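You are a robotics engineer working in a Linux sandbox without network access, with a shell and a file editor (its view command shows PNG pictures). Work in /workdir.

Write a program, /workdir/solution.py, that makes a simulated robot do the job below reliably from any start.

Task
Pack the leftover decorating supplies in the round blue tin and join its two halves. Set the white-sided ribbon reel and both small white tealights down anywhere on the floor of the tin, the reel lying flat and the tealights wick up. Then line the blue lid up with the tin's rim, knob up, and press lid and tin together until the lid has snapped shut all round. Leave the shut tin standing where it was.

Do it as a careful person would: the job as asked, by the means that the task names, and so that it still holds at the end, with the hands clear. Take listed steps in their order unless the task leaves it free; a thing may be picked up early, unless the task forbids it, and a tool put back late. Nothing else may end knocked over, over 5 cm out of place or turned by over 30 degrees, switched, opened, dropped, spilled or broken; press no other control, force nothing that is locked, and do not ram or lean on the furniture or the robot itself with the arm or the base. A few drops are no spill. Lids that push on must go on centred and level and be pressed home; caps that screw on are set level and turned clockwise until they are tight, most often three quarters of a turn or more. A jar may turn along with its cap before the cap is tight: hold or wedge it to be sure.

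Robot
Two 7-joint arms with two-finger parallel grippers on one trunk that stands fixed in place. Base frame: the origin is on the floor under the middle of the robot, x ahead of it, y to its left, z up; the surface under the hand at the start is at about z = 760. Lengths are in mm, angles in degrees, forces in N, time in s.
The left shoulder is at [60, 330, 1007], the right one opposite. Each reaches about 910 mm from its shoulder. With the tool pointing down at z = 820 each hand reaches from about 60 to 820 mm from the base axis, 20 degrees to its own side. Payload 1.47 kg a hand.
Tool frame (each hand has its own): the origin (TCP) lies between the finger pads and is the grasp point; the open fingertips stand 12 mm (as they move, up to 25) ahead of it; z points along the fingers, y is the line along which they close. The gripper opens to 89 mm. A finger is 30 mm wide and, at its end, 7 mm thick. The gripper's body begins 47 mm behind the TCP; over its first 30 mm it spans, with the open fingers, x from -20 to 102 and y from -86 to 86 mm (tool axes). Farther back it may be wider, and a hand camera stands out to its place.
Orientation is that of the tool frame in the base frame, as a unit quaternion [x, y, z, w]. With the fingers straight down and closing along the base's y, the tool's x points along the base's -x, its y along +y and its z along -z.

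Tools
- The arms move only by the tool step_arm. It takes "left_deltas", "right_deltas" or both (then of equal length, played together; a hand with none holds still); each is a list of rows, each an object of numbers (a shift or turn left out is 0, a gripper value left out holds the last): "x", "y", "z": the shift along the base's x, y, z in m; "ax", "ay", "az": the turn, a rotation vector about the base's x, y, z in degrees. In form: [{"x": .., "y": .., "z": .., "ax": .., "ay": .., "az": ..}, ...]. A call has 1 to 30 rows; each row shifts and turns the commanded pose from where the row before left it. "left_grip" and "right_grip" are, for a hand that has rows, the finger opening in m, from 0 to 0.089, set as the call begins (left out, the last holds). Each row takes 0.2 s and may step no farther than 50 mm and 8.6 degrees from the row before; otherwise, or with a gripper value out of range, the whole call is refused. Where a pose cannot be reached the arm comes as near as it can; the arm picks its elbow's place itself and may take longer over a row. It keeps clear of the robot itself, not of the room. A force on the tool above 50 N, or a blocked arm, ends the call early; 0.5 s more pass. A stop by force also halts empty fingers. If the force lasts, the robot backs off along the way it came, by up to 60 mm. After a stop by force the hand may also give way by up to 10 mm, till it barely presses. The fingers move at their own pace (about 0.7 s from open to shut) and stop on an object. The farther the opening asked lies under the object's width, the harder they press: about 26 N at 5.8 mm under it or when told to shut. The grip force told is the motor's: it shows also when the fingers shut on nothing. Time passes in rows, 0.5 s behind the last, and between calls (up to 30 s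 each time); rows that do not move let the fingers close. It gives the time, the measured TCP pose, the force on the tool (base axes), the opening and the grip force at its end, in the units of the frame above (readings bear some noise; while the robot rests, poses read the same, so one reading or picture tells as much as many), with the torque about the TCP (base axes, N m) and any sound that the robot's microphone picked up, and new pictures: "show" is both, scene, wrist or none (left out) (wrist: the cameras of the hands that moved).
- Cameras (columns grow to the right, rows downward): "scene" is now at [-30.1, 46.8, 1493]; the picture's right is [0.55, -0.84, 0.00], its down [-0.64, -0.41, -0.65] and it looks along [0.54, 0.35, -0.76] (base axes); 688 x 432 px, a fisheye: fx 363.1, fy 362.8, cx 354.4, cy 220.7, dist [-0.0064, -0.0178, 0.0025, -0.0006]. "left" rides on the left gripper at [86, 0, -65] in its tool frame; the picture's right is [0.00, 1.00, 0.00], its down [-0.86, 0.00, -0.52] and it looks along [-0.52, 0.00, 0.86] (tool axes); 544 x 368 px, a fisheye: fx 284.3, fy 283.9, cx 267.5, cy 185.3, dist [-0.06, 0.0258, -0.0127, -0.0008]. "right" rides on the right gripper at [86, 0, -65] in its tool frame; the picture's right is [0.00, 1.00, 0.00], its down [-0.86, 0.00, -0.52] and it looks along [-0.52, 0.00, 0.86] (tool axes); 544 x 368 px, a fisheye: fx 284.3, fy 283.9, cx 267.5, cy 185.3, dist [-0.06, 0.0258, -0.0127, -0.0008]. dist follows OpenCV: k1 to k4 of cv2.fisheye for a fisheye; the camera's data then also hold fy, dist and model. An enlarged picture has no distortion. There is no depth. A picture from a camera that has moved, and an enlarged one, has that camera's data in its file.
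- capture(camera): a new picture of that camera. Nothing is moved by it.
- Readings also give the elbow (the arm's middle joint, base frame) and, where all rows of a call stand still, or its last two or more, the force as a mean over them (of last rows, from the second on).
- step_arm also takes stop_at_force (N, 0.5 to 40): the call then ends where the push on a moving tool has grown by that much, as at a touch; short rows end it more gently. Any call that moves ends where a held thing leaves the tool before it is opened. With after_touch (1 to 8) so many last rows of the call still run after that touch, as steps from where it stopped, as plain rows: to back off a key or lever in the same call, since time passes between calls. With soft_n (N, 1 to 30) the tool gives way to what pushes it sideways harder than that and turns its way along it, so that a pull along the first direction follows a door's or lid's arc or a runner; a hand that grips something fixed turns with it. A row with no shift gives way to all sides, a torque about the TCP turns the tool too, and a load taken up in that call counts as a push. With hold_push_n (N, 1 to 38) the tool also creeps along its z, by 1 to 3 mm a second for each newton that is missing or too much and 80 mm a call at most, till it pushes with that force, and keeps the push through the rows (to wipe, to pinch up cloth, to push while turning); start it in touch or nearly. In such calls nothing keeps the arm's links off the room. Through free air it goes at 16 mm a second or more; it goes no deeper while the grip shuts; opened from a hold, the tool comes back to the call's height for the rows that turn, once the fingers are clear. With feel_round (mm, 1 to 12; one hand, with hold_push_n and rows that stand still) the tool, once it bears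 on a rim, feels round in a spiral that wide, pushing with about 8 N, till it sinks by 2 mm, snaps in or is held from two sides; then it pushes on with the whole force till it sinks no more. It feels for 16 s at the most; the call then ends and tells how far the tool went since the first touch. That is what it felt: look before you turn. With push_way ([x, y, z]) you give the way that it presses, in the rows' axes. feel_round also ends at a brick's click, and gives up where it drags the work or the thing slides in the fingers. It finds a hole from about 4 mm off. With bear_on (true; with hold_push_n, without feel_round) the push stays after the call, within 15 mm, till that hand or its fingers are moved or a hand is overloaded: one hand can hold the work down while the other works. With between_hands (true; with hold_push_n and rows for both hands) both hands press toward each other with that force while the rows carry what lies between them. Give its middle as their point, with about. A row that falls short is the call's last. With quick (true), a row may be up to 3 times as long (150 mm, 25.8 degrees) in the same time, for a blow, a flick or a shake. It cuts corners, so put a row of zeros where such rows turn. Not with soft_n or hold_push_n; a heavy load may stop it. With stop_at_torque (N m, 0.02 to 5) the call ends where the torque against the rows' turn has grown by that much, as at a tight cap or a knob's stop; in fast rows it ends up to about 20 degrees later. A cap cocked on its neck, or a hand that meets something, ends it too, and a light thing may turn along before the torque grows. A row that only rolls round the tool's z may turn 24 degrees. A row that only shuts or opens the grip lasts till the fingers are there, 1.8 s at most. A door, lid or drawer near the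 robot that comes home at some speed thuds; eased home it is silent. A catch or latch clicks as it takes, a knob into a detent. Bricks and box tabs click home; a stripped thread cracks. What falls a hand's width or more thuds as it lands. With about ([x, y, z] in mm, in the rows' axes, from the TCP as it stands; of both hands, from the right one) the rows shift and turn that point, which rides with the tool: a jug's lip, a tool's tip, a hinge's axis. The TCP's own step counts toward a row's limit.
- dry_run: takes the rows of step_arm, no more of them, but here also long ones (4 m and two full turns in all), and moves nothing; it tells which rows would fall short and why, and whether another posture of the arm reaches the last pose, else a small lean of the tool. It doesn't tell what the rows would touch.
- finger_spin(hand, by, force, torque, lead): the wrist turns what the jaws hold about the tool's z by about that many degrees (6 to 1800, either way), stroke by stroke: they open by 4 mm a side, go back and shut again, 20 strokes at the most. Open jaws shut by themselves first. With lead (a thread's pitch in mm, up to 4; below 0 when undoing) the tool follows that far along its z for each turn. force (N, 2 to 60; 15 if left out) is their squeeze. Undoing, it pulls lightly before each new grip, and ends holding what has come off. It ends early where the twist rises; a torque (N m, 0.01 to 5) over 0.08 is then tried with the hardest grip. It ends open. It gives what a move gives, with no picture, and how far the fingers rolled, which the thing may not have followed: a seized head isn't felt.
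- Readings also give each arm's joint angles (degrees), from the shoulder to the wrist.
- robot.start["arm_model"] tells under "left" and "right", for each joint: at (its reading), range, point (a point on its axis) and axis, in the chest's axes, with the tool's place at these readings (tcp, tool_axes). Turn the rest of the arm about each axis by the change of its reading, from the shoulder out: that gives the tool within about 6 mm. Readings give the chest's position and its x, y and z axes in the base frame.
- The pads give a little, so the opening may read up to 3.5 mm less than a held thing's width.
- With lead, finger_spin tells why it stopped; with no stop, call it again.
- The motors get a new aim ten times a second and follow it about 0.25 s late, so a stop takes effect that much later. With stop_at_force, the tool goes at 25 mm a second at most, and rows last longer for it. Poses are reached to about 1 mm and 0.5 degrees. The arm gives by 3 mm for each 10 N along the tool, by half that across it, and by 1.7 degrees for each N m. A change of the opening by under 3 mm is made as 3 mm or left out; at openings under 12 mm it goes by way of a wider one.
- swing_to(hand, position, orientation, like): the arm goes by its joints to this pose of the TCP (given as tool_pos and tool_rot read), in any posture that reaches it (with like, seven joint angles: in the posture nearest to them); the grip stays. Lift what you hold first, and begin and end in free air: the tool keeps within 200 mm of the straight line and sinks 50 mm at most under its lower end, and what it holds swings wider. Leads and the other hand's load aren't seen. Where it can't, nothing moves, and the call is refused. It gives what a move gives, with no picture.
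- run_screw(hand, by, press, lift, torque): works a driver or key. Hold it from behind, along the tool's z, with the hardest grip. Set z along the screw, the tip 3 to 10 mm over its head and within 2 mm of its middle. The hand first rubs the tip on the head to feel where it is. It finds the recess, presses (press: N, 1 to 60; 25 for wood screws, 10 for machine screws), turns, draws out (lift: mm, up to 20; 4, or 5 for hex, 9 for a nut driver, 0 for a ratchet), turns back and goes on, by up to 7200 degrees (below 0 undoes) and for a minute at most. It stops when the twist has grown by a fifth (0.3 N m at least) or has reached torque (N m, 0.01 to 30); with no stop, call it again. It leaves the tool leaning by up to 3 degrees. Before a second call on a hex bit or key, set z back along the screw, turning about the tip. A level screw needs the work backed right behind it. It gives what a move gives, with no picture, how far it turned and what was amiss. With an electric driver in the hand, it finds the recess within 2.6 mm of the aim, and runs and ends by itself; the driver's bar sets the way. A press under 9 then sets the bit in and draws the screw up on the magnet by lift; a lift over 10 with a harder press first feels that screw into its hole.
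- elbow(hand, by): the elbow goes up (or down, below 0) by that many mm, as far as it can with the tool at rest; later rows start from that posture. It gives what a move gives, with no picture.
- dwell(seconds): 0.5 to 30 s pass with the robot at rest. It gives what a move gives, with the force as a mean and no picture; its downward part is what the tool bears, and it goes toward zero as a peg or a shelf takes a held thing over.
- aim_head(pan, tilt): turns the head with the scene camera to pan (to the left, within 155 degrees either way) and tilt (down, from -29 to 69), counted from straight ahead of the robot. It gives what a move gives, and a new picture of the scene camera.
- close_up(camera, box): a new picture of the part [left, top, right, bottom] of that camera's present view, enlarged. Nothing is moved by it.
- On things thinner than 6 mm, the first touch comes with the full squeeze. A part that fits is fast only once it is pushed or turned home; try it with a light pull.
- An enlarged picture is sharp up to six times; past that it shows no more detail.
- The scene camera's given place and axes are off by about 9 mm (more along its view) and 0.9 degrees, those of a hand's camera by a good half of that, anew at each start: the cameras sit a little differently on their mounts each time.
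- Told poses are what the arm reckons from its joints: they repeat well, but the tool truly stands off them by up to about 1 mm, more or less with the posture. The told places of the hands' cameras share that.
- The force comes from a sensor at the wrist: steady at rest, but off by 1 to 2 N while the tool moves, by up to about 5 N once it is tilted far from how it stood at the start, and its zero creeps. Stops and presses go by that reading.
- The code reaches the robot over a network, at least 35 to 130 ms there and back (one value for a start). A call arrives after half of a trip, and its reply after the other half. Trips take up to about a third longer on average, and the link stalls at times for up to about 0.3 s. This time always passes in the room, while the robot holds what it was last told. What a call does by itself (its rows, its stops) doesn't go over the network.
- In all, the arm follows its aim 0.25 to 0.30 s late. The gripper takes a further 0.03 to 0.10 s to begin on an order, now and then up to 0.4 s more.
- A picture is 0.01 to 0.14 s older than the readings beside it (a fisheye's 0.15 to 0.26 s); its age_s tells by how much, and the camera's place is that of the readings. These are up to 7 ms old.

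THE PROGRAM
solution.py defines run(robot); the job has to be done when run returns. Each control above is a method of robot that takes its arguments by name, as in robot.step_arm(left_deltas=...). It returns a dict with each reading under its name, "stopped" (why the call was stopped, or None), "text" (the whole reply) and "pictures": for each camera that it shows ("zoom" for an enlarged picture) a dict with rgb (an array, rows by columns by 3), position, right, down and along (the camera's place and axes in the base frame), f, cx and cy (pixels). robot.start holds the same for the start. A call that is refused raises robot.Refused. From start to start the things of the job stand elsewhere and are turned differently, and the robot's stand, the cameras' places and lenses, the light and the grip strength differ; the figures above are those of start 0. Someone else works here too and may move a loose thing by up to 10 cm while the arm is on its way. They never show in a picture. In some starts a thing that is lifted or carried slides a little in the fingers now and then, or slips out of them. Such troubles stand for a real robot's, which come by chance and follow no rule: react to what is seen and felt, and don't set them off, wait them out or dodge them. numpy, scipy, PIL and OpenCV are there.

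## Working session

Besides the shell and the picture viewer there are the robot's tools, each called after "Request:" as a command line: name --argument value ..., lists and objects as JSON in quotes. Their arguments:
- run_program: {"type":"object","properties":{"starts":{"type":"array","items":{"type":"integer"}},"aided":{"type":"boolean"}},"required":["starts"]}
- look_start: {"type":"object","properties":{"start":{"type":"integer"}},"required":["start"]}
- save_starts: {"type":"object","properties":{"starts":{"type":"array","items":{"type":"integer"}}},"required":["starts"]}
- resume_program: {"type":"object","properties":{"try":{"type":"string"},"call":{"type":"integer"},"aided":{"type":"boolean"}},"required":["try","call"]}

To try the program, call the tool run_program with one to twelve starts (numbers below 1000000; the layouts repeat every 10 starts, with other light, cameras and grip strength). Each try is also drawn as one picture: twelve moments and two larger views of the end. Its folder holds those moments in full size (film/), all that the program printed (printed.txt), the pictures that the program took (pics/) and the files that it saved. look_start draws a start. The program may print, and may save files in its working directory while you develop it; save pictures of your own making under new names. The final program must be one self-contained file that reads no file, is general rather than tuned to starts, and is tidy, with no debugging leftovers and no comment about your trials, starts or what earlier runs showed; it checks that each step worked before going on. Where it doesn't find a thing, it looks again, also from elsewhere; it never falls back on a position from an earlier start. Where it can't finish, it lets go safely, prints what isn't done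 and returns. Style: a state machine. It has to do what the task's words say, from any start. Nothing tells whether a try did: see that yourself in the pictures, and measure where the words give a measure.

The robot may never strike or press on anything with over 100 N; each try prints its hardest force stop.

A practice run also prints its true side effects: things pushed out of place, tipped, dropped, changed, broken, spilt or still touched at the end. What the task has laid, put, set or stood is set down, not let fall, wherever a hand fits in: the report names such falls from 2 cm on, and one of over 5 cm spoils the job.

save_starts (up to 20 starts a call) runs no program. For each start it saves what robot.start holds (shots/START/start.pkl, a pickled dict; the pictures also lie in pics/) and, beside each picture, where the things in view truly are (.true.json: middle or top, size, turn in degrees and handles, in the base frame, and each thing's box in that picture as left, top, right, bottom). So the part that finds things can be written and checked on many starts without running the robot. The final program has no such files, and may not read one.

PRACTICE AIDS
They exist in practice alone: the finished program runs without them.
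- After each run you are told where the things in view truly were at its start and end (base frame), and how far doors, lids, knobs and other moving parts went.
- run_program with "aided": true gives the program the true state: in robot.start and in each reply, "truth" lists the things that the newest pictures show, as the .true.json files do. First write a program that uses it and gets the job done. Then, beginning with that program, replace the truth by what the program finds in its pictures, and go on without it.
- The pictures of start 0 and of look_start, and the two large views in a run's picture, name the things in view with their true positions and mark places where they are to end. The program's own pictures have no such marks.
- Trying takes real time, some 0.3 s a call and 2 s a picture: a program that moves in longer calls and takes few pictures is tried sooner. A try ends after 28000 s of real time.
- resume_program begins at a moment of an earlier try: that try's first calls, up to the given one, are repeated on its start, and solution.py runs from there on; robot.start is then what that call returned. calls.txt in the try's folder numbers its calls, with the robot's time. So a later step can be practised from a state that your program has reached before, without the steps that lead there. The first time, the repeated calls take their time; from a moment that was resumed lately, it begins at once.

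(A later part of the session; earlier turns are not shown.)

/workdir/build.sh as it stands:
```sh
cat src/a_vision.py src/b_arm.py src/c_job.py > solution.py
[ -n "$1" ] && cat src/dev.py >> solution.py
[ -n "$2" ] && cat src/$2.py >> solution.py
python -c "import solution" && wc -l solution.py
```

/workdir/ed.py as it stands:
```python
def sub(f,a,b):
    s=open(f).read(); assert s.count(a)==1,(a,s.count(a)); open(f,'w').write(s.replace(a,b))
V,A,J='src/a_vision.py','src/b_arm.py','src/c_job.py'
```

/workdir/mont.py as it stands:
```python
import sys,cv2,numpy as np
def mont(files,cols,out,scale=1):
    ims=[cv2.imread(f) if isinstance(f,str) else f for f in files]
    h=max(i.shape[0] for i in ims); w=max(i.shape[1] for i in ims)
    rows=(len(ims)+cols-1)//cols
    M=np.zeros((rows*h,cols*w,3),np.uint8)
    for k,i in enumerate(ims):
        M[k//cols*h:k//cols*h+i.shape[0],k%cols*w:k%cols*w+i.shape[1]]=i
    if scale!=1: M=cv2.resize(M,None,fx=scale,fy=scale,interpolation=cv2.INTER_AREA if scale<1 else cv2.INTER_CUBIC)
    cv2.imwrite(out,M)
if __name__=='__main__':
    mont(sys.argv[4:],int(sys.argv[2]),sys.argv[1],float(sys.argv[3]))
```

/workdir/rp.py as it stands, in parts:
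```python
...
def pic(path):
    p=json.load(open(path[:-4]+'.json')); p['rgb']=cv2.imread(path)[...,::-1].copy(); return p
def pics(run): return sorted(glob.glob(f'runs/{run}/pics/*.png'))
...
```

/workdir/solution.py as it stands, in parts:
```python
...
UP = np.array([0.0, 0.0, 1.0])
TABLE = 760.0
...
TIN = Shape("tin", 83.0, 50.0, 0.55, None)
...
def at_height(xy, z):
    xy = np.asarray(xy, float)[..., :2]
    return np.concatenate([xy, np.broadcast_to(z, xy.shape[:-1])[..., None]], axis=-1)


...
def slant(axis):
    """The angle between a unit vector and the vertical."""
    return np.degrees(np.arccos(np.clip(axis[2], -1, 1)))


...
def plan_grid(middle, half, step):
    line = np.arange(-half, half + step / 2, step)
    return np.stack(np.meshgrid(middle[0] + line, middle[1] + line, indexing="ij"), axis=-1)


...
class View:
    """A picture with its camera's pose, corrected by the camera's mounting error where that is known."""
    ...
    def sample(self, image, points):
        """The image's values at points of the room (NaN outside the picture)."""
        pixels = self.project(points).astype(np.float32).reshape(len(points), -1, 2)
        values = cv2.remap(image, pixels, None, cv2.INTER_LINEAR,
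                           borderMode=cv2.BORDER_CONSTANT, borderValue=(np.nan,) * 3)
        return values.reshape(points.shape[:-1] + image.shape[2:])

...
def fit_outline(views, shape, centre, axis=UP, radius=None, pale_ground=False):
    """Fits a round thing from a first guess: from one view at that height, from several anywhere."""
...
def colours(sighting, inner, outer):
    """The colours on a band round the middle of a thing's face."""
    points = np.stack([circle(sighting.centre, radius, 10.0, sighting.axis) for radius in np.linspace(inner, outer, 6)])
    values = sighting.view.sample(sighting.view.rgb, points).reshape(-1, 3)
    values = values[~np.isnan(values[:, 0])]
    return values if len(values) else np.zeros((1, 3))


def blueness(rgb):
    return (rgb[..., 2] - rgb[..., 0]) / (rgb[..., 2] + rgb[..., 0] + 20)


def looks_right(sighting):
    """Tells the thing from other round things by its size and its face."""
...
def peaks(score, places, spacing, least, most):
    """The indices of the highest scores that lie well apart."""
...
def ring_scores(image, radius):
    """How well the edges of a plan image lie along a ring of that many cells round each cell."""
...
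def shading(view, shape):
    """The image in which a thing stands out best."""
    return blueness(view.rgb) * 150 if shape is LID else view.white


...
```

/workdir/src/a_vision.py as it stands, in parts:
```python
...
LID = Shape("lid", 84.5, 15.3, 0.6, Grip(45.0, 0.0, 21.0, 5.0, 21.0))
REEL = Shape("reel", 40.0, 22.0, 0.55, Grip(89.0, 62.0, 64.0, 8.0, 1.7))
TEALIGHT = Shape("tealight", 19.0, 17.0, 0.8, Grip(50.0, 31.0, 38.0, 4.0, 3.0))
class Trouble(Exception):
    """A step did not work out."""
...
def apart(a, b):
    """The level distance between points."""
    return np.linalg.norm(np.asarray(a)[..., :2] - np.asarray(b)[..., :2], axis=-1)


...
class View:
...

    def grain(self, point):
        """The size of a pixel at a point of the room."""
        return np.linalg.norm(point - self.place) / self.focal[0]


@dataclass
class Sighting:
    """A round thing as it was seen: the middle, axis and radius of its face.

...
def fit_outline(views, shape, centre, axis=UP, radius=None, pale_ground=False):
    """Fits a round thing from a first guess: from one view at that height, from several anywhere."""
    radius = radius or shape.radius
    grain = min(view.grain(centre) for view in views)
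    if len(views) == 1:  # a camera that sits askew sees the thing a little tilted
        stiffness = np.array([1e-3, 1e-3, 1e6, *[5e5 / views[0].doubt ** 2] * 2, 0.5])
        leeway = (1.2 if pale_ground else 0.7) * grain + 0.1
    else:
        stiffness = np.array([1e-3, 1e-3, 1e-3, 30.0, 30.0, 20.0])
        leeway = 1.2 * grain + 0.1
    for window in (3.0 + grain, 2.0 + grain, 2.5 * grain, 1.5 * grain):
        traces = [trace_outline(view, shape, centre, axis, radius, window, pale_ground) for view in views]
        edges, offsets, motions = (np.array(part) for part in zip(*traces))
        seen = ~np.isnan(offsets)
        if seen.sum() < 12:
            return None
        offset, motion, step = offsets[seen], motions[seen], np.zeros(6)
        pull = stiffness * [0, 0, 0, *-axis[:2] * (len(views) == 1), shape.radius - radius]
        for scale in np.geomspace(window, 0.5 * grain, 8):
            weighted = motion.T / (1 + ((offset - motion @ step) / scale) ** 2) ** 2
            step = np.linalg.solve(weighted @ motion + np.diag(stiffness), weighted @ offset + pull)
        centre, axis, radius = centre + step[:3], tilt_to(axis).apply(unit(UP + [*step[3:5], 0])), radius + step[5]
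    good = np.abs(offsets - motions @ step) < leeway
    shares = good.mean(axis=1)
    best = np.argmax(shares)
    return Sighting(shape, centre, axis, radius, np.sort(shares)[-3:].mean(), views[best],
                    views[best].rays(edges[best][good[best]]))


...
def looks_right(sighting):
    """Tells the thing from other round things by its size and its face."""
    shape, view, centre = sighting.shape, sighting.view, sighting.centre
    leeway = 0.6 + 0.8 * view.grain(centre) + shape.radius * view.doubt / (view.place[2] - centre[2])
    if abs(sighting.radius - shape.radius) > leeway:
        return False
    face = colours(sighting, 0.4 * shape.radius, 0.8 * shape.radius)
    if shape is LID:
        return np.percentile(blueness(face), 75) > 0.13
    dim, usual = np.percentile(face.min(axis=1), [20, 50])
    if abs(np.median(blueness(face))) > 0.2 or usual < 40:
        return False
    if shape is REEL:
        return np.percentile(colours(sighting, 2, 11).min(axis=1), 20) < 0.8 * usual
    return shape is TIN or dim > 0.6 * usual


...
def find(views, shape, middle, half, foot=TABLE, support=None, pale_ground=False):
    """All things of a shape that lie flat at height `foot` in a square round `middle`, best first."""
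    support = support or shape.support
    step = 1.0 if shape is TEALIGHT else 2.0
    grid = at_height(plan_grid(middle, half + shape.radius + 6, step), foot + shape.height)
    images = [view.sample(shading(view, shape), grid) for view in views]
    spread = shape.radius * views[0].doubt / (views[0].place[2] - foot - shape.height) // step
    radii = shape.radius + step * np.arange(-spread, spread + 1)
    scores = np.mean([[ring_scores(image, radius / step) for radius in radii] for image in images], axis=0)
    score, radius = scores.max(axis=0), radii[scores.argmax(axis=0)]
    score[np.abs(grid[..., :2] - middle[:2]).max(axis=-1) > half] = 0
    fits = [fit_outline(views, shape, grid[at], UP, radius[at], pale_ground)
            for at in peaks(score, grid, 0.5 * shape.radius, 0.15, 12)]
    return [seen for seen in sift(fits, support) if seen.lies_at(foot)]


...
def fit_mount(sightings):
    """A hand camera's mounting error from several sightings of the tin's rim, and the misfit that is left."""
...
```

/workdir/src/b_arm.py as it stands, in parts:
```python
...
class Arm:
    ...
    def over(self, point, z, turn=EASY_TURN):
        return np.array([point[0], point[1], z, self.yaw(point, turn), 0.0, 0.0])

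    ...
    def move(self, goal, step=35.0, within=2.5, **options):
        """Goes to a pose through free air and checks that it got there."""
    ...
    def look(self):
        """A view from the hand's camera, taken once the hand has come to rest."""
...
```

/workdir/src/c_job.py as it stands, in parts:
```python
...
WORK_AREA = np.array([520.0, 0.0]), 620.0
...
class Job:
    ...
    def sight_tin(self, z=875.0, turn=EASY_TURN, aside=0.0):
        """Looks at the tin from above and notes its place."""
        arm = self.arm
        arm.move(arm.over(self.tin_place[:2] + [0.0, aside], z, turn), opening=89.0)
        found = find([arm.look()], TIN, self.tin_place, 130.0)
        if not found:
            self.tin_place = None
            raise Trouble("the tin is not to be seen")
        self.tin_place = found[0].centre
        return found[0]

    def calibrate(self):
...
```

View /workdir/v/a104.png

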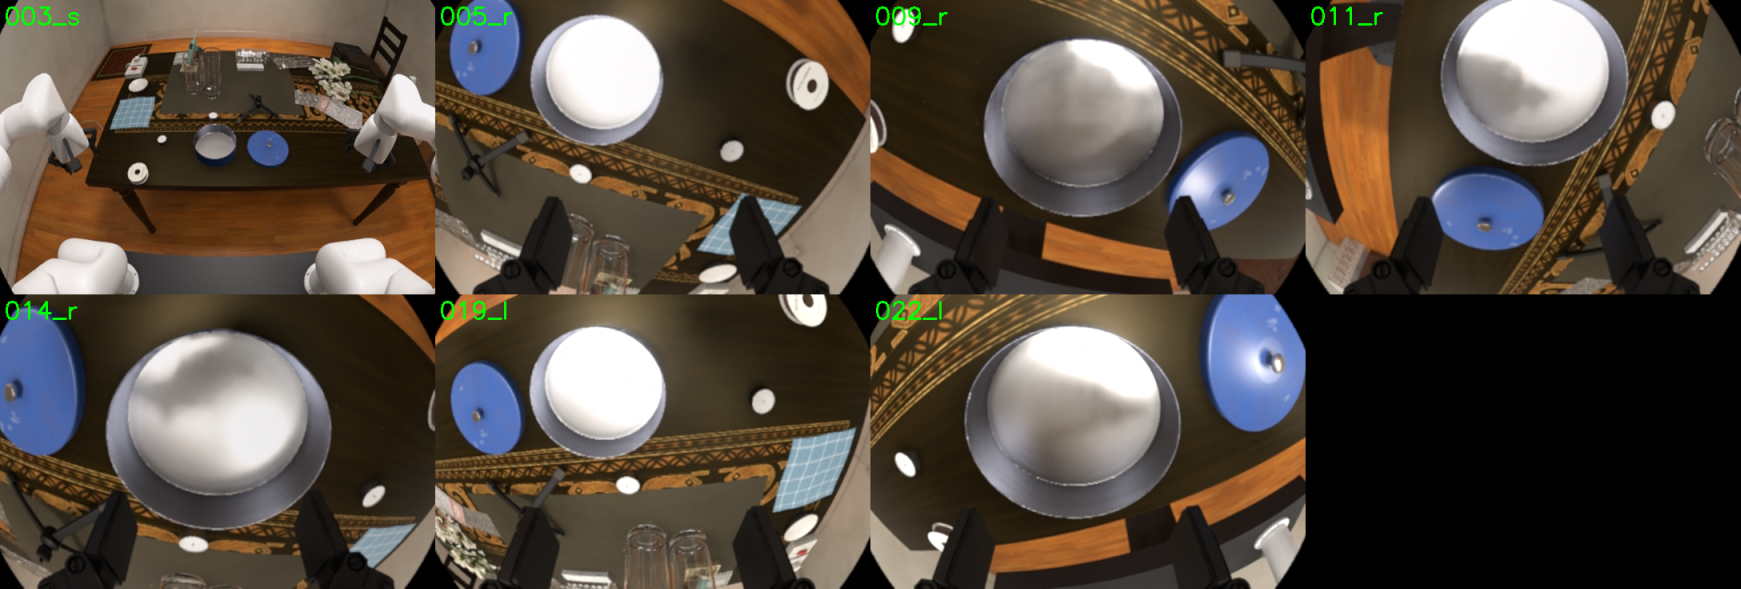

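View /workdir/v/a105.png

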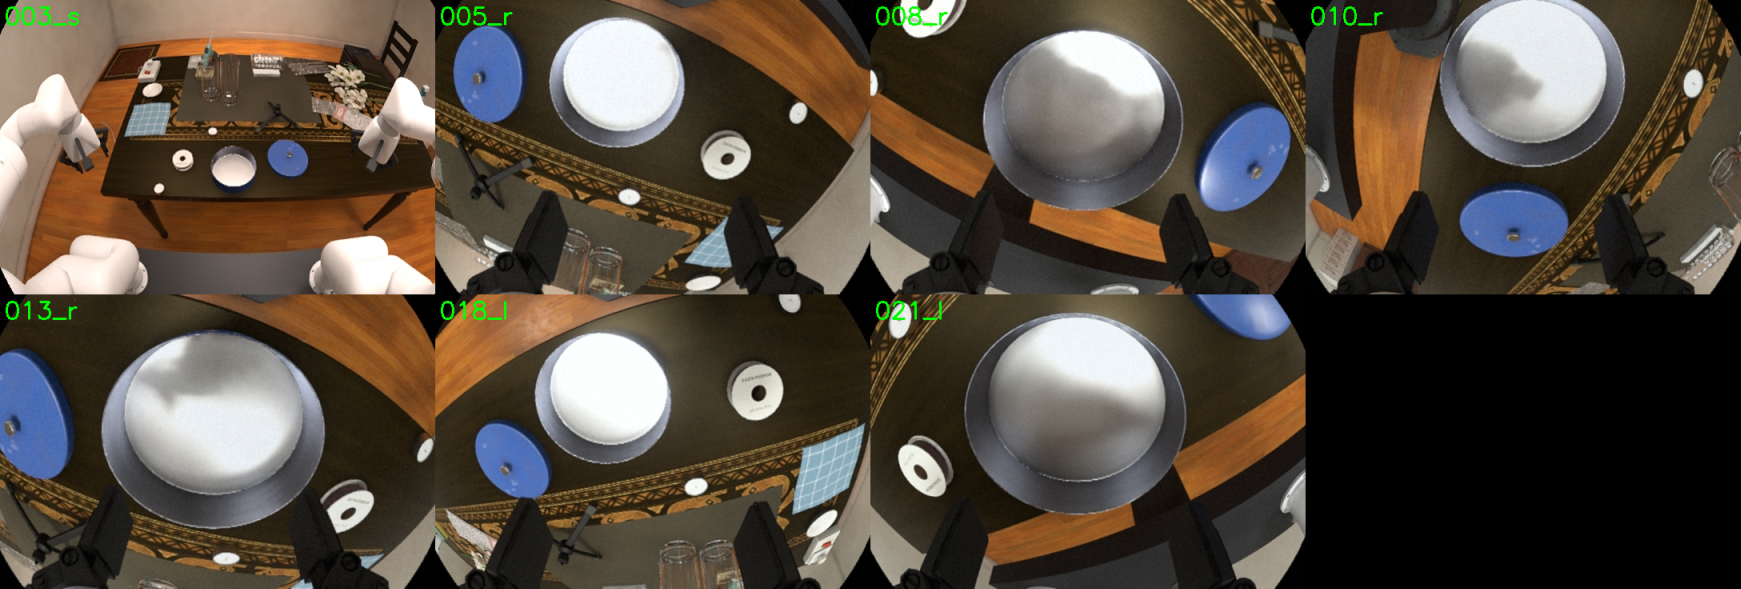

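```bash
cd /workdir && cat > t6.py <<'E'
from rp import *
import solution as S
for run,name,c in (('030_start104','022_left',(563,24)),('030_start105','021_left',(449,-17)),('030_start104','019_left',(563,24)),('030_start105','018_left',(449,-17))):
    v=View(pic(f'runs/{run}/pics/{name}.png'))
    c=np.array([*c,810.])
    shape=TIN;step=2.;half=130;foot=TABLE
    grid = at_height(plan_grid(c, half + shape.radius + 6, step), foot + shape.height)
    images=[v.sample(shading(v,shape),grid)]
    spread = shape.radius * v.doubt / (v.place[2] - foot - shape.height) // step
    radii = shape.radius + step * np.arange(-spread, spread + 1)
    scores = np.mean([[ring_scores(image, radius / step) for radius in radii] for image in images], axis=0)
    score, radius = scores.max(axis=0), radii[scores.argmax(axis=0)]
    score[np.abs(grid[..., :2] - c[:2]).max(axis=-1) > half] = 0
    print(run,name,v.place.round(),radii[[0,-1]])
    for at in peaks(score, grid, 0.5 * shape.radius, 0.15, 12):
        s=fit_outline([v],shape,grid[at],UP,radius[at])
        print('  ',grid[at].round(),radius[at],score[at].round(2), s and (s.centre.round(1),round(s.radius,1),round(s.support,2),round(slant(s.axis),1),looks_right(s)))
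        if s:
            face=colours(s,.4*83,.8*83); print('      ',np.percentile(face.min(axis=1),[20,50]),np.median(blueness(face)))
E
python t6.py
```

```text
030_start104 022_left [643. -17. 964.] [71. 95.]
   [560.  31. 810.] 93.0 0.92 (array([560.1,  29.6, 810. ]), np.float64(91.5), np.float64(0.98), np.float64(0.4), True)
       [ 85.90625    134.51074219] -0.026900046
   [520.  19. 810.] 71.0 0.42 None
   [594.   7. 810.] 71.0 0.26 (array([5.88e+02, 1.00e-01, 8.10e+02]), np.float64(82.7), np.float64(0.11), np.float64(0.5), True)
       [ 95.53515625 146.21875   ] -0.037867777
   [524.  79. 810.] 73.0 0.26 (array([520.8,  84.1, 810. ]), np.float64(81.5), np.float64(0.07), np.float64(2.6), True)
       [11.        75.4296875] -0.06325255
   [598.  49. 810.] 95.0 0.23 (array([593.1,  36.8, 810. ]), np.float64(83.3), np.float64(0.2), np.float64(0.3), True)
       [ 79.625      129.76171875] -0.033234432
   [ 448. -105.  810.] 71.0 0.22 (array([ 460.1, -117.8,  810. ]), np.float64(82.3), np.float64(0.12), np.float64(1.9), False)
       [19.75      39.0703125] -0.34210593
   [448. 153. 810.] 75.0 0.21 (array([450.5, 154.6, 810. ]), np.float64(82.0), np.float64(0.18), np.float64(2.5), False)
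       [13.59375    22.19824219] -0.4041356
   [556. -11. 810.] 95.0 0.2 (array([5.681e+02, 1.000e-01, 8.100e+02]), np.float64(82.8), np.float64(0.08), np.float64(0.1), True)
       [ 84.61132812 135.375     ] -0.031442866
   [600. 131. 810.] 79.0 0.18 (array([598.8, 136. , 810. ]), np.float64(83.0), np.float64(0.21), np.float64(0.8), False)
       [12.17773438 17.40429688] -0.33682707
   [648. -43. 810.] 71.0 0.18 (array([662.2, -51.1, 810. ]), np.float64(82.8), np.float64(0.11), np.float64(0.1), False)
       [48.6625     75.15136719] -0.20234507
   [568.  89. 810.] 87.0 0.16 None
030_start105 021_left [518. -69. 966.] [71. 95.]
   [448. -14. 810.] 95.0 0.89 (array([450.1, -14. , 810. ]), np.float64(93.0), np.float64(0.91), np.float64(1.3), True)
       [ 72.45507812 108.12988281] -0.0110735735
   [404. -18. 810.] 71.0 0.31 (array([418.8, -13.4, 810. ]), np.float64(83.2), np.float64(0.16), np.float64(0.3), True)
       [60.11523438 87.78369141] -0.010394103
   [406.  24. 810.] 91.0 0.26 (array([408.5,  21.1, 810. ]), np.float64(85.6), np.float64(0.15), np.float64(3.2), True)
       [36.03125 74.90625] -0.024524326
   [516. 112. 810.] 85.0 0.25 (array([516.2, 113.1, 810. ]), np.float64(84.2), np.float64(0.23), np.float64(0.3), False)
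       [11.49804688 15.21728516] -0.29564607
   [ 388. -146.  810.] 77.0 0.24 (array([ 387.4, -150.1,  810. ]), np.float64(81.3), np.float64(0.12), np.float64(3.2), False)
       [22.61328125 31.74121094] -0.3287136
   [472. -48. 810.] 81.0 0.23 (array([468.8, -46.5, 810. ]), np.float64(82.6), np.float64(0.13), np.float64(0.3), True)
       [ 80.30664062 115.45117188] -0.015742565
   [ 320. -144.  810.] 71.0 0.21 (array([ 303.4, -150.8,  810. ]), np.float64(83.3), np.float64(0.15), np.float64(1.3), False)
       [16.59179688 20.87353516] -0.1632562
   [326.   0. 810.] 75.0 0.21 (array([319.9,   5.4, 810. ]), np.float64(83.3), np.float64(0.2), np.float64(0.7), False)
       [15.55273438 18.73828125] -0.12802501
   [490. -10. 810.] 95.0 0.21 (array([478.1, -20.6, 810. ]), np.float64(83.1), np.float64(0.12), np.float64(0.0), True)
       [ 75.40625    106.56640625] -0.01349531
   [454.  38. 810.] 75.0 0.2 None
   [322.  92. 810.] 71.0 0.19 (array([305.6,  93.6, 810. ]), np.float64(82.4), np.float64(0.15), np.float64(2.0), False)
       [16.87695312 30.05664062] -0.13995528
   [526. -70. 810.] 71.0 0.18 (array([539. , -77.3, 810. ]), np.float64(82.8), np.float64(0.13), np.float64(0.1), True)
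       [ 44.51328125 189.29101562] 0.0009146096
030_start104 019_left [ 480.   94. 1065.] [75. 91.]
   [564.  15. 810.] 89.0 0.95 (array([562.9,  15.6, 810. ]), np.float64(88.4), np.float64(0.98), np.float64(0.3), True)
       [190.8359375  253.91601562] -9.121728e-05
   [532.  43. 810.] 75.0 0.63 (array([528.4,  47.2, 810. ]), np.float64(82.2), np.float64(0.18), np.float64(0.2), True)
       [108.9375     254.52832031] 0.0
   [498.  19. 810.] 75.0 0.23 None
   [530.  -9. 810.] 91.0 0.17 (array([539.2, -12.7, 810. ]), np.float64(85.1), np.float64(0.1), np.float64(2.0), True)
       [142.         212.99316406] 0.0
   [544.  83. 810.] 87.0 0.17 (array([549.5,  78.2, 810. ]), np.float64(83.6), np.float64(0.16), np.float64(0.3), True)
       [ 49.   237.75] -0.0007676683
   [582. -23. 810.] 75.0 0.16 (array([572.3, -18.7, 810. ]), np.float64(82.8), np.float64(0.18), np.float64(0.4), True)
       [ 98.3125     192.76660156] 0.0
030_start105 018_left [ 367.   66. 1066.] [75. 91.]
   [446. -22. 810.] 91.0 0.96 (array([445. , -22.9, 810. ]), np.float64(88.8), np.float64(0.99), np.float64(1.3), True)
       [191.140625   249.30664062] 0.0046744714
   [418.  10. 810.] 75.0 0.71 (array([419.1,   7.4, 810. ]), np.float64(78.7), np.float64(0.28), np.float64(2.6), True)
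       [240.90625    250.96582031] 0.005106139
   [432.  50. 810.] 89.0 0.28 (array([432.9,  47.6, 810. ]), np.float64(86.2), np.float64(0.18), np.float64(1.5), True)
       [ 49.2265625  161.86914062] 0.0028310926
   [478.   6. 810.] 91.0 0.2 (array([481.9,   6.9, 810. ]), np.float64(85.6), np.float64(0.08), np.float64(3.1), True)
       [ 52.47265625 183.74023438] 0.0035384907
   [434. -62. 810.] 91.0 0.2 (array([433., -63., 810.]), np.float64(86.7), np.float64(0.1), np.float64(3.2), True)
       [ 68.125 179.5  ] 0.004568073
   [484. -40. 810.] 87.0 0.19 (array([490.3, -40.5, 810. ]), np.float64(84.8), np.float64(0.12), np.float64(1.4), True)
       [ 28.8046875 119.1875   ] 0.0028383476
   [558.  94. 810.] 75.0 0.17 (array([557.8,  96.1, 810. ]), np.float64(79.9), np.float64(0.17), np.float64(3.7), False)
       [25.453125  32.3828125] -0.25212616
   [522. -72. 810.] 75.0 0.15 (array([516.5, -76.6, 810. ]), np.float64(81.2), np.float64(0.18), np.float64(3.0), False)
       [18.5859375 29.3515625] -0.25130248
```

```bash
cd /workdir && ls runs/030_start104/pics | grep png | sed -n 9,20p | tr '\n' ' '; echo; ls runs/030_start105/pics | grep png | sed -n 9,20p | tr '\n' ' '; echo; cat > t6.py <<'E'
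from rp import *
import solution as S
ims=[]
for run,c in (('030_start104',(563,24)),('030_start105',(449,-17))):
  for f in [f for f in pics(run) if 'left' in f][3:5]:
    v=View(pic(f)); ims.append(cv2.imread(f))
    c=np.array([*c[:2],810.])
    shape=TIN;step=2.;half=130;foot=TABLE
    grid = at_height(plan_grid(c, half + shape.radius + 6, step), foot + shape.height)
    images=[v.sample(shading(v,shape),grid)]
    spread = shape.radius * v.doubt / (v.place[2] - foot - shape.height) // step
    radii = shape.radius + step * np.arange(-spread, spread + 1)
    scores = np.mean([[ring_scores(image, radius / step) for radius in radii] for image in images], axis=0)
    score, radius = scores.max(axis=0), radii[scores.argmax(axis=0)]
    score[np.abs(grid[..., :2] - c[:2]).max(axis=-1) > half] = 0
    print(f,v.place.round(),radii[[0,-1]])
    for at in list(peaks(score, grid, 0.5 * shape.radius, 0.15, 12))[:3]:
        s=fit_outline([v],shape,grid[at],UP,radius[at])
        print('  ',grid[at].round(),radius[at],score[at].round(2), s and (s.centre.round(1),round(s.radius,1),round(s.support,2),round(slant(s.axis),1),looks_right(s)))
mont(ims,4,'v/a.png',.8)
E
python t6.py
```

```text
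019_left.png 022_left.png 024_left.png 027_left.png 030_scene.png 032_left.png 035_left.png 037_left.png 040_left.png 043_scene.png 045_left.png 048_left.png 
018_left.png 021_left.png 023_left.png 026_left.png 030_scene.png 032_left.png 035_left.png 037_left.png 040_left.png 044_scene.png 046_left.png 049_left.png 
runs/030_start104/pics/024_left.png [532. -92. 994.] [73. 93.]
   [568.  29. 810.] 91.0 0.89 (array([567.4,  28.5, 810. ]), np.float64(89.9), np.float64(0.89), np.float64(0.5), True)
   [546.  -7. 810.] 73.0 0.35 (array([533.9, -12.8, 810. ]), np.float64(83.0), np.float64(0.14), np.float64(0.2), True)
   [580. -31. 810.] 79.0 0.23 (array([580.5, -30.9, 810. ]), np.float64(82.5), np.float64(0.14), np.float64(0.5), True)
runs/030_start104/pics/027_left.png [483.  43. 940.] [69. 97.]
   [568.  19. 810.] 95.0 0.9 (array([559.6,  15.1, 810. ]), np.float64(86.3), np.float64(0.23), np.float64(6.3), True)
   [526.  17. 810.] 69.0 0.42 (array([509.7,   9.3, 810. ]), np.float64(82.9), np.float64(0.13), np.float64(0.2), True)
   [592. -17. 810.] 77.0 0.31 (array([592.5, -10.8, 810. ]), np.float64(82.9), np.float64(0.15), np.float64(1.1), True)
runs/030_start105/pics/023_left.png [ 406. -129.  994.] [73. 93.]
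   [452. -14. 810.] 93.0 0.94 (array([451.5, -14.1, 810. ]), np.float64(92.0), np.float64(0.97), np.float64(0.5), True)
   [428. -48. 810.] 73.0 0.47 (array([422.8, -50.3, 810. ]), np.float64(82.3), np.float64(0.12), np.float64(1.2), True)
   [440. -88. 810.] 83.0 0.26 (array([438.7, -87.1, 810. ]), np.float64(82.2), np.float64(0.18), np.float64(0.3), True)
runs/030_start105/pics/026_left.png [371.  17. 940.] [69. 97.]
   [452. -22. 810.] 97.0 0.93 (array([439.1, -25.6, 810. ]), np.float64(86.0), np.float64(0.33), np.float64(7.3), True)
   [412.  -8. 810.] 69.0 0.5 (array([405.9,  -6.5, 810. ]), np.float64(81.7), np.float64(0.21), np.float64(0.3), True)
   [506. -58. 810.] 69.0 0.35 (array([491.7, -50. , 810. ]), np.float64(83.1), np.float64(0.18), np.float64(0.4), True)
```

View /workdir/v/a.png

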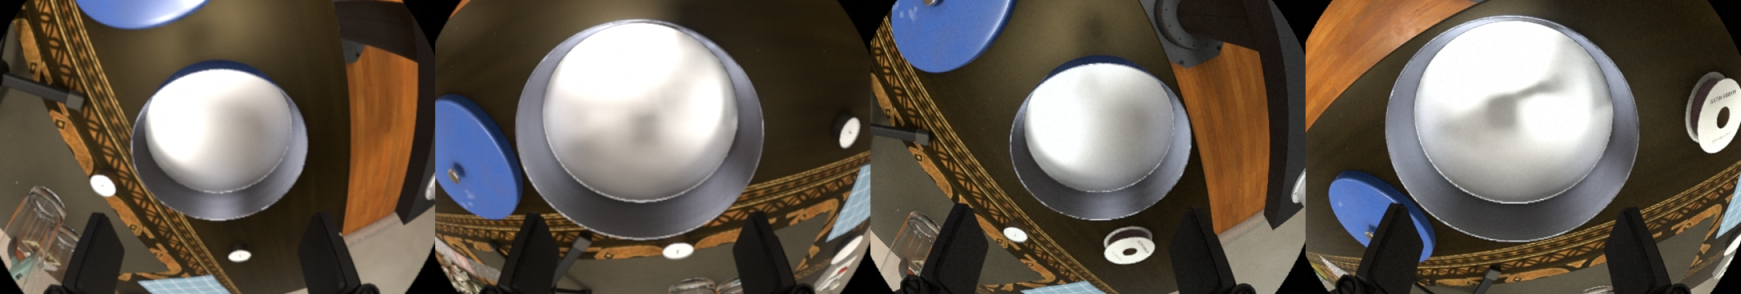

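```bash
cd /workdir && nproc && python - <<'E'
from ed import *
sub(V, '''    def grain(self, point):
        """The size of a pixel at a point of the room."""
        return np.linalg.norm(point - self.place) / self.focal[0]
''', '''    def grain(self, point):
        """The size of a pixel at a point of the room."""
        return np.linalg.norm(point - self.place) / self.focal[0]

    def size_doubt(self, size, z):
        """By how much a size at that height may be misjudged because the camera's place is in doubt."""
        return size * self.doubt / (self.place[2] - z - self.doubt)
''')
sub(V, '''    if len(views) == 1:  # a camera that sits askew sees the thing a little tilted
        stiffness = np.array([1e-3, 1e-3, 1e6, *[5e5 / views[0].doubt ** 2] * 2, 0.5])
''', '''    if len(views) == 1:  # a camera that sits askew sees the thing a little tilted, and larger or smaller
        sizing = min(0.5, 4.0 / views[0].size_doubt(shape.radius, centre[2]) ** 2)
        stiffness = np.array([1e-3, 1e-3, 1e6, *[5e5 / views[0].doubt ** 2] * 2, sizing])
''')
sub(V, '''shape.radius * view.doubt / (view.place[2] - centre[2])
''', '''view.size_doubt(shape.radius, centre[2])
''')
sub(V, '''    spread = shape.radius * views[0].doubt / (views[0].place[2] - foot - shape.height) // step
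''', '''    spread = views[0].size_doubt(shape.radius, foot + shape.height) // step
''')
E
sh build.sh; cat > t7.py <<'E'
import os
os.environ['OMP_NUM_THREADS']='1'
from rp import *
from multiprocessing import Pool
cv2.setNumThreads(1)
def cal_pics(run,side):
    F=[f for f in pics(run) if side in f and '000_' not in f][:14]
    for i in range(len(F)-3):
        P=[json.load(open(f[:-4]+'.json')) for f in F[i:i+4]]
        if all(abs(p['position'][2]-65-z)<5 for p,z in zip(P,(1000,900,930,875))):
            return F[i:i+4]
def one(a):
    run,side=a
    F=cal_pics(run,side)
    if not F: return None
    P=[pic(f) for f in F]
    c=np.array(P[3]['position'])+86*np.array([*P[3]['along'][:2],0])/np.hypot(*P[3]['along'][:2])
    S=[find([View(p)],TIN,c,130) for p in P]
    if not all(S): return run,side,None,None,None
    S=[s[0] for s in S]; sup=min(s.support for s in S)
    m,mis=fit_mount(S)
    return run,side,m,mis,sup
def runs():
    seen={}
    for d in sorted(glob.glob('runs/*_start*')):
        if int(os.path.basename(d)[:3])>=10 and os.path.isdir(d+'/pics') and cal_pics(d[5:],'left'): seen[d.split('start')[1]]=d[5:]
    return list(seen.values())
if __name__=='__main__':
    R=[r for r in Pool(4).map(one,[(r,s) for r in runs() for s in('left','right')]) if r]
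    print(len(R),[r[:2] for r in R if r[2] is None])
    R=[r for r in R if r[2] is not None]
    M=np.array([r[2] for r in R]); np.set_printoptions(suppress=True,precision=2)
    print('mean',M.mean(0),'\nsd',M.std(0),'\nmin',M.min(0),'\nmax',M.max(0))
    print('misfit',np.sort([r[3] for r in R])[-5:],'support',np.sort([r[4] for r in R])[:5])
    for r in sorted(R,key=lambda r:-abs(r[2][2]))[:8]: print(r)
E
time python t7.py
```

```text
2
1068 solution.py
117 []
mean [-0.19  0.61 -0.12 -0.03  0.12  0.01] 
sd [2.76 3.03 6.92 0.24 0.25 0.23] 
min [ -6.96  -6.61 -15.26  -0.7   -0.66  -0.6 ] 
max [ 5.35  8.83 19.41  0.48  0.73  0.68]
misfit [0.34 0.35 0.35 0.38 0.39] support [0.6  0.62 0.76 0.78 0.78]
('030_start105', 'left', array([ 2.96, -1.91, 19.41,  0.12, -0.19, -0.51]), np.float64(0.2912436052761245), np.float64(0.9916666666666667))
('027_start42', 'right', array([ 2.24,  2.67, 15.9 , -0.23,  0.06,  0.02]), np.float64(0.2971346811105001), np.float64(0.775))
('030_start103', 'left', array([ -2.98,   0.1 , -15.26,   0.33,  -0.24,  -0.25]), np.float64(0.34016220124428237), np.float64(0.9333333333333333))
('021_start3', 'right', array([ -0.34,   2.72, -15.05,   0.02,  -0.32,   0.18]), np.float64(0.2698631723513698), np.float64(0.8666666666666667))
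('030_start104', 'left', array([ 1.97, -4.89, 14.58, -0.21,  0.43,  0.14]), np.float64(0.2580857816823897), np.float64(0.9333333333333333))
('025_start5', 'left', array([ -3.91,   5.92, -14.39,   0.17,  -0.66,  -0.37]), np.float64(0.29673680106883665), np.float64(0.8916666666666667))
('016_start15', 'right', array([-3.96,  2.75, 13.93,  0.47,  0.31,  0.68]), np.float64(0.269003545793989), np.float64(0.7833333333333333))
('016_start18', 'left', array([-2.68, -0.79, 13.91,  0.21,  0.45,  0.4 ]), np.float64(0.2968784351984665), np.float64(0.9416666666666667))
real	0m40.423s
user	1m18.061s
sys	0m1.616s
```

```bash
cd /workdir && python - <<'E'
from ed import *
sub(J, '''        """Looks at the tin from above and notes its place."""
        arm = self.arm
        arm.move(arm.over(self.tin_place[:2] + [0.0, aside], z, turn), opening=89.0)
        found = find([arm.look()], TIN, self.tin_place, 130.0)
        if not found:
            self.tin_place = None
            raise Trouble("the tin is not to be seen")
        self.tin_place = found[0].centre
        return found[0]
''', '''        """Looks at the tin from above, if need be from a little higher and farther round, and notes its place."""
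        arm = self.arm
        for extra in (0.0, 15.0, 35.0):
            pose = arm.over(self.tin_place[:2] + [0.0, aside], z + extra, turn + extra * np.sign(100.0 - turn))
            arm.move(pose, opening=89.0)
            found = find([arm.look()], TIN, self.tin_place, 130.0)
            if found:
                self.tin_place = found[0].centre
                return found[0]
        self.tin_place = None
        raise Trouble("the tin is not to be seen")
''')
E
sh build.sh; cat > t8.py <<'E'
from t7 import *
def two(a):
    run,side,dz,seed=a
    r=one((run,side))
    if not r: return None
    m=r[2]; rng=np.random.default_rng(seed)
    err=np.array([*rng.normal(0,4.5,2),dz,*rng.normal(0,.4,3)])
    P=[pic(f) for f in cal_pics(run,side)]
    for p in P:
        v=View(p,m)
        ax=v.axes@Rotation.from_rotvec(err[3:],degrees=True).inv().as_matrix()
        p['position']=v.place-ax@err[:3]; p['right'],p['down'],p['along']=ax.T
    c=np.array(P[3]['position'])+86*np.array([*P[3]['along'][:2],0])/np.hypot(*P[3]['along'][:2])
    S=[find([View(p)],TIN,c,130) for p in P]
    if not all(S): return dz,run,side,[bool(s) for s in S]
    m2,mis=fit_mount([s[0] for s in S])
    return dz,None,np.abs(m2-err)[:3].max(),mis
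if __name__=='__main__':
    R=runs()[::5]
    out=[r for r in Pool(2).map(two,[(r,s,dz,i*7+len(s)) for i,r in enumerate(R) for s in('left','right') for dz in (-32,-25,25,32)]) if r]
    for dz in (-32,-25,25,32):
        o=[r for r in out if r[0]==dz]; g=[r for r in o if r[1] is None]
        print(dz,len(g),'/',len(o),'max err',round(max([r[2] for r in g],default=0),1),'misfit',round(max([r[3] for r in g],default=0),2),[r[3] for r in o if r[1]][:4])
E
time python t8.py; cat t3.py | head -40; ls shots | wc -l
```

```text
1070 solution.py
-32 24 / 24 max err 1.9 misfit 0.32 []
-25 24 / 24 max err 1.9 misfit 0.32 []
25 22 / 24 max err 42.8 misfit 6.48 [[True, True, True, False], [True, True, True, False]]
32 12 / 24 max err 44.3 misfit 1.69 [[True, True, True, False], [True, True, True, False], [True, False, True, True], [True, True, True, False]]
from rp import *
import re
def looks(run):
    L=[l for l in open(f'runs/{run}/log.txt') if ' look<' in l]
    F=[f for f in pics(run) if ('left' in f or 'right' in f) and '000_' not in f]
    assert len(L)==len(F)
    return list(zip(L,F))
def tcp(l): return np.array(eval(re.search(r' [lr] (\[.*?\])',l).group(1)))
def tru(l,n):
    m=re.search(n+r'(\[[^]]*\])(T\d+)?',l.split('||')[1]); return (np.array(eval(m.group(1)),float),m.group(2)) if m else (np.full(3,np.nan),None)
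if __name__=='__main__':
  for run in sys.argv[1:]:
    m=mount(run,'right'); print(run,m.round(2))
    LF=looks(run)
    for l,f in LF:
        if 'right' not in f: continue
        if 'look<sight_tin<search' in l:
            t=find([View(pic(f),m)],TIN,tcp(l),30)[0]
            print('  tin err',(t.centre-tru(l,'tin')[0])[:2].round(1),'r %.1f slant %.1f sup %.2f'%(t.radius,slant(t.axis),t.support))
        if 'look<line_up' in l:
            z=tcp(l)[2]-46.3
            s=find([View(pic(f),m)],LID,tcp(l),12,z,support=.2)
            c,T=tru(l,'lid')
            print('     lid',T,'dz %.1f'%(c[2]-17-z),[((x.centre-c)[:2].round(1),'r %.1f slant %.1f sup %.2f'%(x.radius,slant(x.axis),x.support)) for x in s[:1]])
20
real	1m4.603s
user	2m5.498s
sys	0m2.129s
```

```bash
cd /workdir && sed -i 's/(-32,-25,25,32)/(18,20,22,24)/g' t8.py && python t8.py; cat > t9.py <<'E'
from t7 import *
import re
LAY={0:dict(R=[(361,430)],T=[(495,60)],C=[(534,462),(598,-88)],L=[(460,-140)]),
1:dict(R=[(332,281)],T=[(456,97)],C=[(516,331),(585,-82)],L=[(460,-140)]),
2:dict(R=[(539,423)],T=[(494,95)],C=[(456,243),(649,-117)],L=[(510,-140)]),
3:dict(R=[(402,129)],T=[(540,-20)],C=[(601,122),(682,-61)],L=[(510,-240)]),
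4:dict(R=[(441,322)],T=[(563,24)],C=[(600,249),(728,36)],L=[(560,-190)]),
5:dict(R=[(496,182)],T=[(449,-17)],C=[(372,259),(636,69)],L=[(510,-240)]),
6:dict(R=[(466,245)],T=[(462,-18)],C=[(571,232),(645,-249)],L=[(510,-240)]),
7:dict(R=[(485,347)],T=[(508,22)],C=[(599,220),(670,-50)],L=[(510,-190)]),
8:dict(R=[(500,359)],T=[(486,11)],C=[(546,259),(700,-269)],L=[(560,-240)]),
9:dict(R=[(359,168)],T=[(412,-18)],C=[(475,298),(599,79)],L=[(460,-240)])}
def sc(a):
    run,dz=a
    f=[f for f in pics(run) if 'scene' in f and '000_' not in f][0]
    p=pic(f); p['position']=np.array(p['position'])-dz*np.array(p['along'])
    v=View(p); lay=LAY[int(run.split('start')[1])%10]; out={}
    for k,sh in zip('TRCL',(TIN,REEL,TEALIGHT,LID)):
        F=find([v],sh,*WORK_AREA)
        hit=sum(any(apart(s.centre,np.array(t))<45 for s in F) for t in lay[k])
        false=[s.centre[:2].round() for s in F if all(apart(s.centre,np.array(t))>45 for t in lay[k])]
        first=bool(F) and any(apart(F[0].centre,np.array(t))<45 for t in lay[k])
        out[k]=(hit/len(lay[k]),len(false),first or not F,false)
    return run,dz,out
if __name__=='__main__':
    R=runs()
    out=Pool(2).map(sc,[(r,dz) for r in R for dz in eval(sys.argv[1])])
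    for dz in eval(sys.argv[1]):
        o=[x[2] for x in out if x[1]==dz]
        print(dz,len(o),{k:(round(np.mean([x[k][0] for x in o]),2),sum(x[k][1] for x in o),sum(not x[k][2] for x in o)) for k in 'TRCL'})
    print([(x[0],k,x[2][k]) for x in out if x[1]==0 for k in 'TRL' if x[2][k][0]<1 or x[2][k][1]])
E
time python t9.py "(0,-20,20)"
```

```text
18 24 / 24 max err 1.9 misfit 0.37 []
20 24 / 24 max err 1.9 misfit 0.32 []
22 24 / 24 max err 1.9 misfit 0.32 []
24 22 / 24 max err 1.9 misfit 0.32 [[True, False, True, False], [True, True, True, False]]
0 59 {'T': (np.float64(1.0), 34, 0), 'R': (np.float64(1.0), 44, 0), 'C': (np.float64(1.0), 34, 0), 'L': (np.float64(0.98), 0, 0)}
-20 59 {'T': (np.float64(1.0), 24, 0), 'R': (np.float64(1.0), 46, 0), 'C': (np.float64(1.0), 45, 0), 'L': (np.float64(1.0), 0, 0)}
20 59 {'T': (np.float64(1.0), 47, 0), 'R': (np.float64(1.0), 36, 0), 'C': (np.float64(1.0), 29, 0), 'L': (np.float64(1.0), 0, 0)}
[('025_start0', 'R', (1.0, 2, True, [array([1013.,  552.]), array([1114.,  547.])])), ('021_start3', 'T', (1.0, 1, True, [array([1141., -225.])])), ('021_start3', 'R', (1.0, 1, True, [array([1061.,  463.])])), ('023_start4', 'T', (1.0, 1, True, [array([945., 458.])])), ('025_start5', 'T', (1.0, 2, True, [array([911., 377.]), array([ 851., -502.])])), ('021_start6', 'R', (1.0, 1, True, [array([1032.,  495.])])), ('023_start7', 'T', (1.0, 1, True, [array([1145., -168.])])), ('023_start7', 'R', (1.0, 1, True, [array([1063.,  550.])])), ('025_start8', 'R', (1.0, 2, True, [array([1081.,  457.]), array([1154., -177.])])), ('025_start9', 'R', (1.0, 1, True, [array([990., 476.])])), ('016_start10', 'T', (1.0, 1, True, [array([787., 491.])])), ('016_start10', 'R', (1.0, 1, True, [array([1075.,  559.])])), ('016_start11', 'R', (1.0, 2, True, [array([1084.,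  239.]), array([1010.,  561.])])), ('016_start12', 'T', (1.0, 1, True, [array([1127., -152.])])), ('018_start13', 'R', (1.0, 2, True, [array([1112.,  449.]), array([1017.,  454.])])), ('016_start14', 'R', (1.0, 1, True, [array([1071.,  485.])])), ('016_start15', 'R', (1.0, 1, True, [array([1055.,  471.])])), ('016_start16', 'R', (1.0, 1, True, [array([1154., -162.])])), ('016_start17', 'R', (1.0, 1, True, [array([1085.,  529.])])), ('016_start18', 'R', (1.0, 1, True, [array([1072.,  445.])])), ('016_start19', 'T', (1.0, 1, True, [array([1043., -221.])])), ('017_start20', 'R', (1.0, 1, True, [array([1011.,  219.])])), ('017_start21', 'T', (1.0, 2, True, [array([1108., -109.]), array([ 765., -395.])])), ('017_start22', 'T', (1.0, 1, True, [array([859., 514.])])), ('017_start23', 'T', (1.0, 1, True, [array([1134., -193.])])), ('017_start24', 'R', (1.0, 1, True, [array([1081.,  484.])])), ('017_start25', 'T', (1.0, 1, True, [array([882., 388.])])), ('017_start27', 'T', (1.0, 1, True, [array([1100., -176.])])), ('026_start30', 'R', (1.0, 2, True, [array([965., 535.]), array([1058.,  558.])])), ('026_start31', 'T', (1.0, 1, True, [array([819., 537.])])), ('026_start31', 'R', (1.0, 1, True, [array([1019.,  617.])])), ('026_start32', 'T', (1.0, 1, True, [array([890., 478.])])), ('026_start34', 'T', (1.0, 2, True, [array([922., 463.]), array([ 862., -451.])])), ('026_start34', 'R', (1.0, 1, True, [array([1123.,  535.])])), ('026_start35', 'T', (1.0, 1, True, [array([912., 351.])])), ('026_start35', 'R', (1.0, 1, True, [array([1090.,  475.])])), ('026_start36', 'T', (1.0, 2, True, [array([ 790., -466.]), array([867., 423.])])), ('026_start36', 'R', (1.0, 1, True, [array([1057.,  492.])])), ('026_start37', 'T', (1.0, 1, True, [array([889., 427.])])), ('026_start38', 'T', (1.0, 1,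 True, [array([886., 418.])])), ('026_start38', 'R', (1.0, 1, True, [array([1073.,  462.])])), ('027_start40', 'T', (1.0, 1, True, [array([ 775., -415.])])), ('027_start41', 'R', (1.0, 1, True, [array([1031.,  583.])])), ('027_start42', 'R', (1.0, 1, True, [array([1068.,  546.])])), ('027_start43', 'T', (1.0, 1, True, [array([879., 357.])])), ('027_start45', 'R', (1.0, 2, True, [array([997., 116.]), array([1017.,  464.])])), ('027_start46', 'R', (1.0, 2, True, [array([1038.,  136.]), array([1139.,  496.])])), ('027_start47', 'R', (1.0, 1, True, [array([1047.,  501.])])), ('027_start48', 'T', (1.0, 2, True, [array([1141., -244.]), array([ 810., -475.])])), ('027_start48', 'R', (1.0, 1, True, [array([1077.,  463.])])), ('027_start49', 'T', (1.0, 1, True, [array([814., 410.])])), ('027_start49', 'R', (1.0, 2, True, [array([1110.,  472.]), array([1011.,  477.])])), ('029_start56', 'R', (1.0, 1, True, [array([1056.,  460.])])), ('030_start100', 'T', (1.0, 1, True, [array([868., 463.])])), ('030_start100', 'R', (1.0, 1, True, [array([1040.,  594.])])), ('030_start101', 'L', (0.0, 0, True, [])), ('030_start102', 'T', (1.0, 2, True, [array([859., 456.]), array([1097.,  -95.])])), ('030_start102', 'R', (1.0, 2, True, [array([1123.,  579.]), array([1023.,  578.])])), ('030_start103', 'T', (1.0, 1, True, [array([1108., -214.])])), ('030_start104', 'R', (1.0, 1, True, [array([1105.,  553.])])), ('030_start105', 'T', (1.0, 1, True, [array([852., 387.])])), ('030_start106', 'R', (1.0, 1, True, [array([1136., -185.])])), ('030_start107', 'T', (1.0, 1, True, [array([895., 415.])])), ('030_start107', 'R', (1.0, 1, True, [array([1072.,  545.])]))]
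real	3m7.221s
user	5m26.045s
sys	0m28.967s
```

```bash
cd /workdir && sh build.sh
```

```text
1070 solution.py
```

Request:
run_program --starts '[104,105]' --aided false

```text
start 104: the program ran to its end; ended at 368 s after 211 calls; force stops 0; side effects: none; picture: runs/031_start104/film.png
truly, at the start (base frame, mm): ribbon reel middle [441.0, 322.0, 771.0], turned 176.0 degrees; craft tin top [563.0, 24.0, 764.0], turned 63.0 degrees; tealight middle [600.0, 249.0, 768.0], turned 177.0 degrees; tealight middle [728.0, 36.0, 768.0], turned -86.0 degrees; craft tin middle [563.0, 24.0, 785.0], turned 63.0 degrees; lid middle [560.0, -190.0, 777.0], turned -90.0 degrees
truly, at the end (base frame, mm): ribbon reel middle [590.0, 24.0, 775.0], turned 146.0 degrees; craft tin top [562.0, 23.0, 764.0], turned 63.0 degrees; tealight middle [531.0, -4.0, 772.0], turned -158.0 degrees; tealight middle [531.0, 59.0, 772.0], turned 45.0 degrees; craft tin middle [562.0, 23.0, 785.0], turned 63.0 degrees
truly, parts that move: tripod leg turns from 0 (shut) to 62 (open) degrees: -0 at the start, -0 to -0 on the way, -0 at the end; tripod leg turns from 0 (shut) to 62 (open) degrees: -0 at the start, -0 to -0 on the way, -0 at the end; tripod leg turns from 0 (shut) to 62 (open) degrees: -0 at the start, -0 to -0 on the way, -0 at the end; tripod leg turns from 0 (shut) to 62 (open) degrees: -0 at the start, -0 to -0 on the way, -0 at the end
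took the reel at [440. 322.]
set the reel down at [590.  24.]
took the tealight at [598. 248.]
set the tealight down at [531.  -3.]
the tealight is no longer to be seen at [725.  37.]
the tealight lies at [718.  91. 757.], tilted by 1 degrees
took the tealight at [718.  91.]
set the tealight down at [532.  61.]
took the lid at [ 560. -191.]
Done: the reel and both tealights are in the tin, and its lid has snapped shut.

start 105: the program ran to its end; ended at 312 s after 182 calls; force stops 0; side effects: none; picture: runs/031_start105/film.png
truly, at the start (base frame, mm): ribbon reel middle [496.0, 182.0, 771.0], turned 92.0 degrees; craft tin top [449.0, -17.0, 764.0], turned 37.0 degrees; tealight middle [372.0, 259.0, 768.0], turned 13.0 degrees; tealight middle [636.0, 69.0, 768.0], turned -10.0 degrees; craft tin middle [449.0, -17.0, 785.0], turned 37.0 degrees; lid middle [510.0, -240.0, 777.0], turned -90.0 degrees; tripod leg middle [671.0, -159.0, 786.0], turned to -0.0 degrees (shut 0.0, open 62.0); table tripod middle [714.0, -216.0, 827.0], turned 8.0 degrees; polishing cloth middle [728.0, 383.0, 761.0], its own corners [[621.0, 480.0, 761.0], [629.0, 282.0, 761.0], [828.0, 290.0, 761.0], [820.0, 487.0, 761.0]], 100% lying open; tripod leg middle [687.0, -282.0, 786.0], turned to -0.0 degrees (shut 0.0, open 62.0); tripod leg middle [786.0, -206.0, 786.0], turned to -0.0 degrees (shut 0.0, open 62.0)
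truly, at the end (base frame, mm): ribbon reel middle [422.0, -7.0, 775.0], turned 68.0 degrees; craft tin top [446.0, -20.0, 764.0], turned 37.0 degrees; tealight middle [488.0, -13.0, 772.0], turned 20.0 degrees; tealight middle [436.0, -72.0, 772.0], turned 79.0 degrees; craft tin middle [446.0, -20.0, 785.0], turned 37.0 degrees; tripod leg middle [687.0, -282.0, 786.0], turned to -0.0 degrees (shut 0.0, open 62.0)
truly, parts that move: tripod leg turns from 0 (shut) to 62 (open) degrees: -0 at the start, -0 to -0 on the way, -0 at the end; tripod leg turns from 0 (shut) to 62 (open) degrees: -0 at the start, -0 to -0 on the way, -0 at the end; tripod leg turns from 0 (shut) to 62 (open) degrees: -0 at the start, -0 to -0 on the way, -0 at the end; tripod leg turns from 0 (shut) to 62 (open) degrees: -0 at the start, -0 to -0 on the way, -0 at the end
took the reel at [496. 181.]
set the reel down at [425.  -4.]
took the tealight at [371. 259.]
set the tealight down at [490. -10.]
took the tealight at [635.  68.]
set the tealight down at [439. -71.]
took the lid at [ 510. -240.]
Done: the reel and both tealights are in the tin, and its lid has snapped shut.
```

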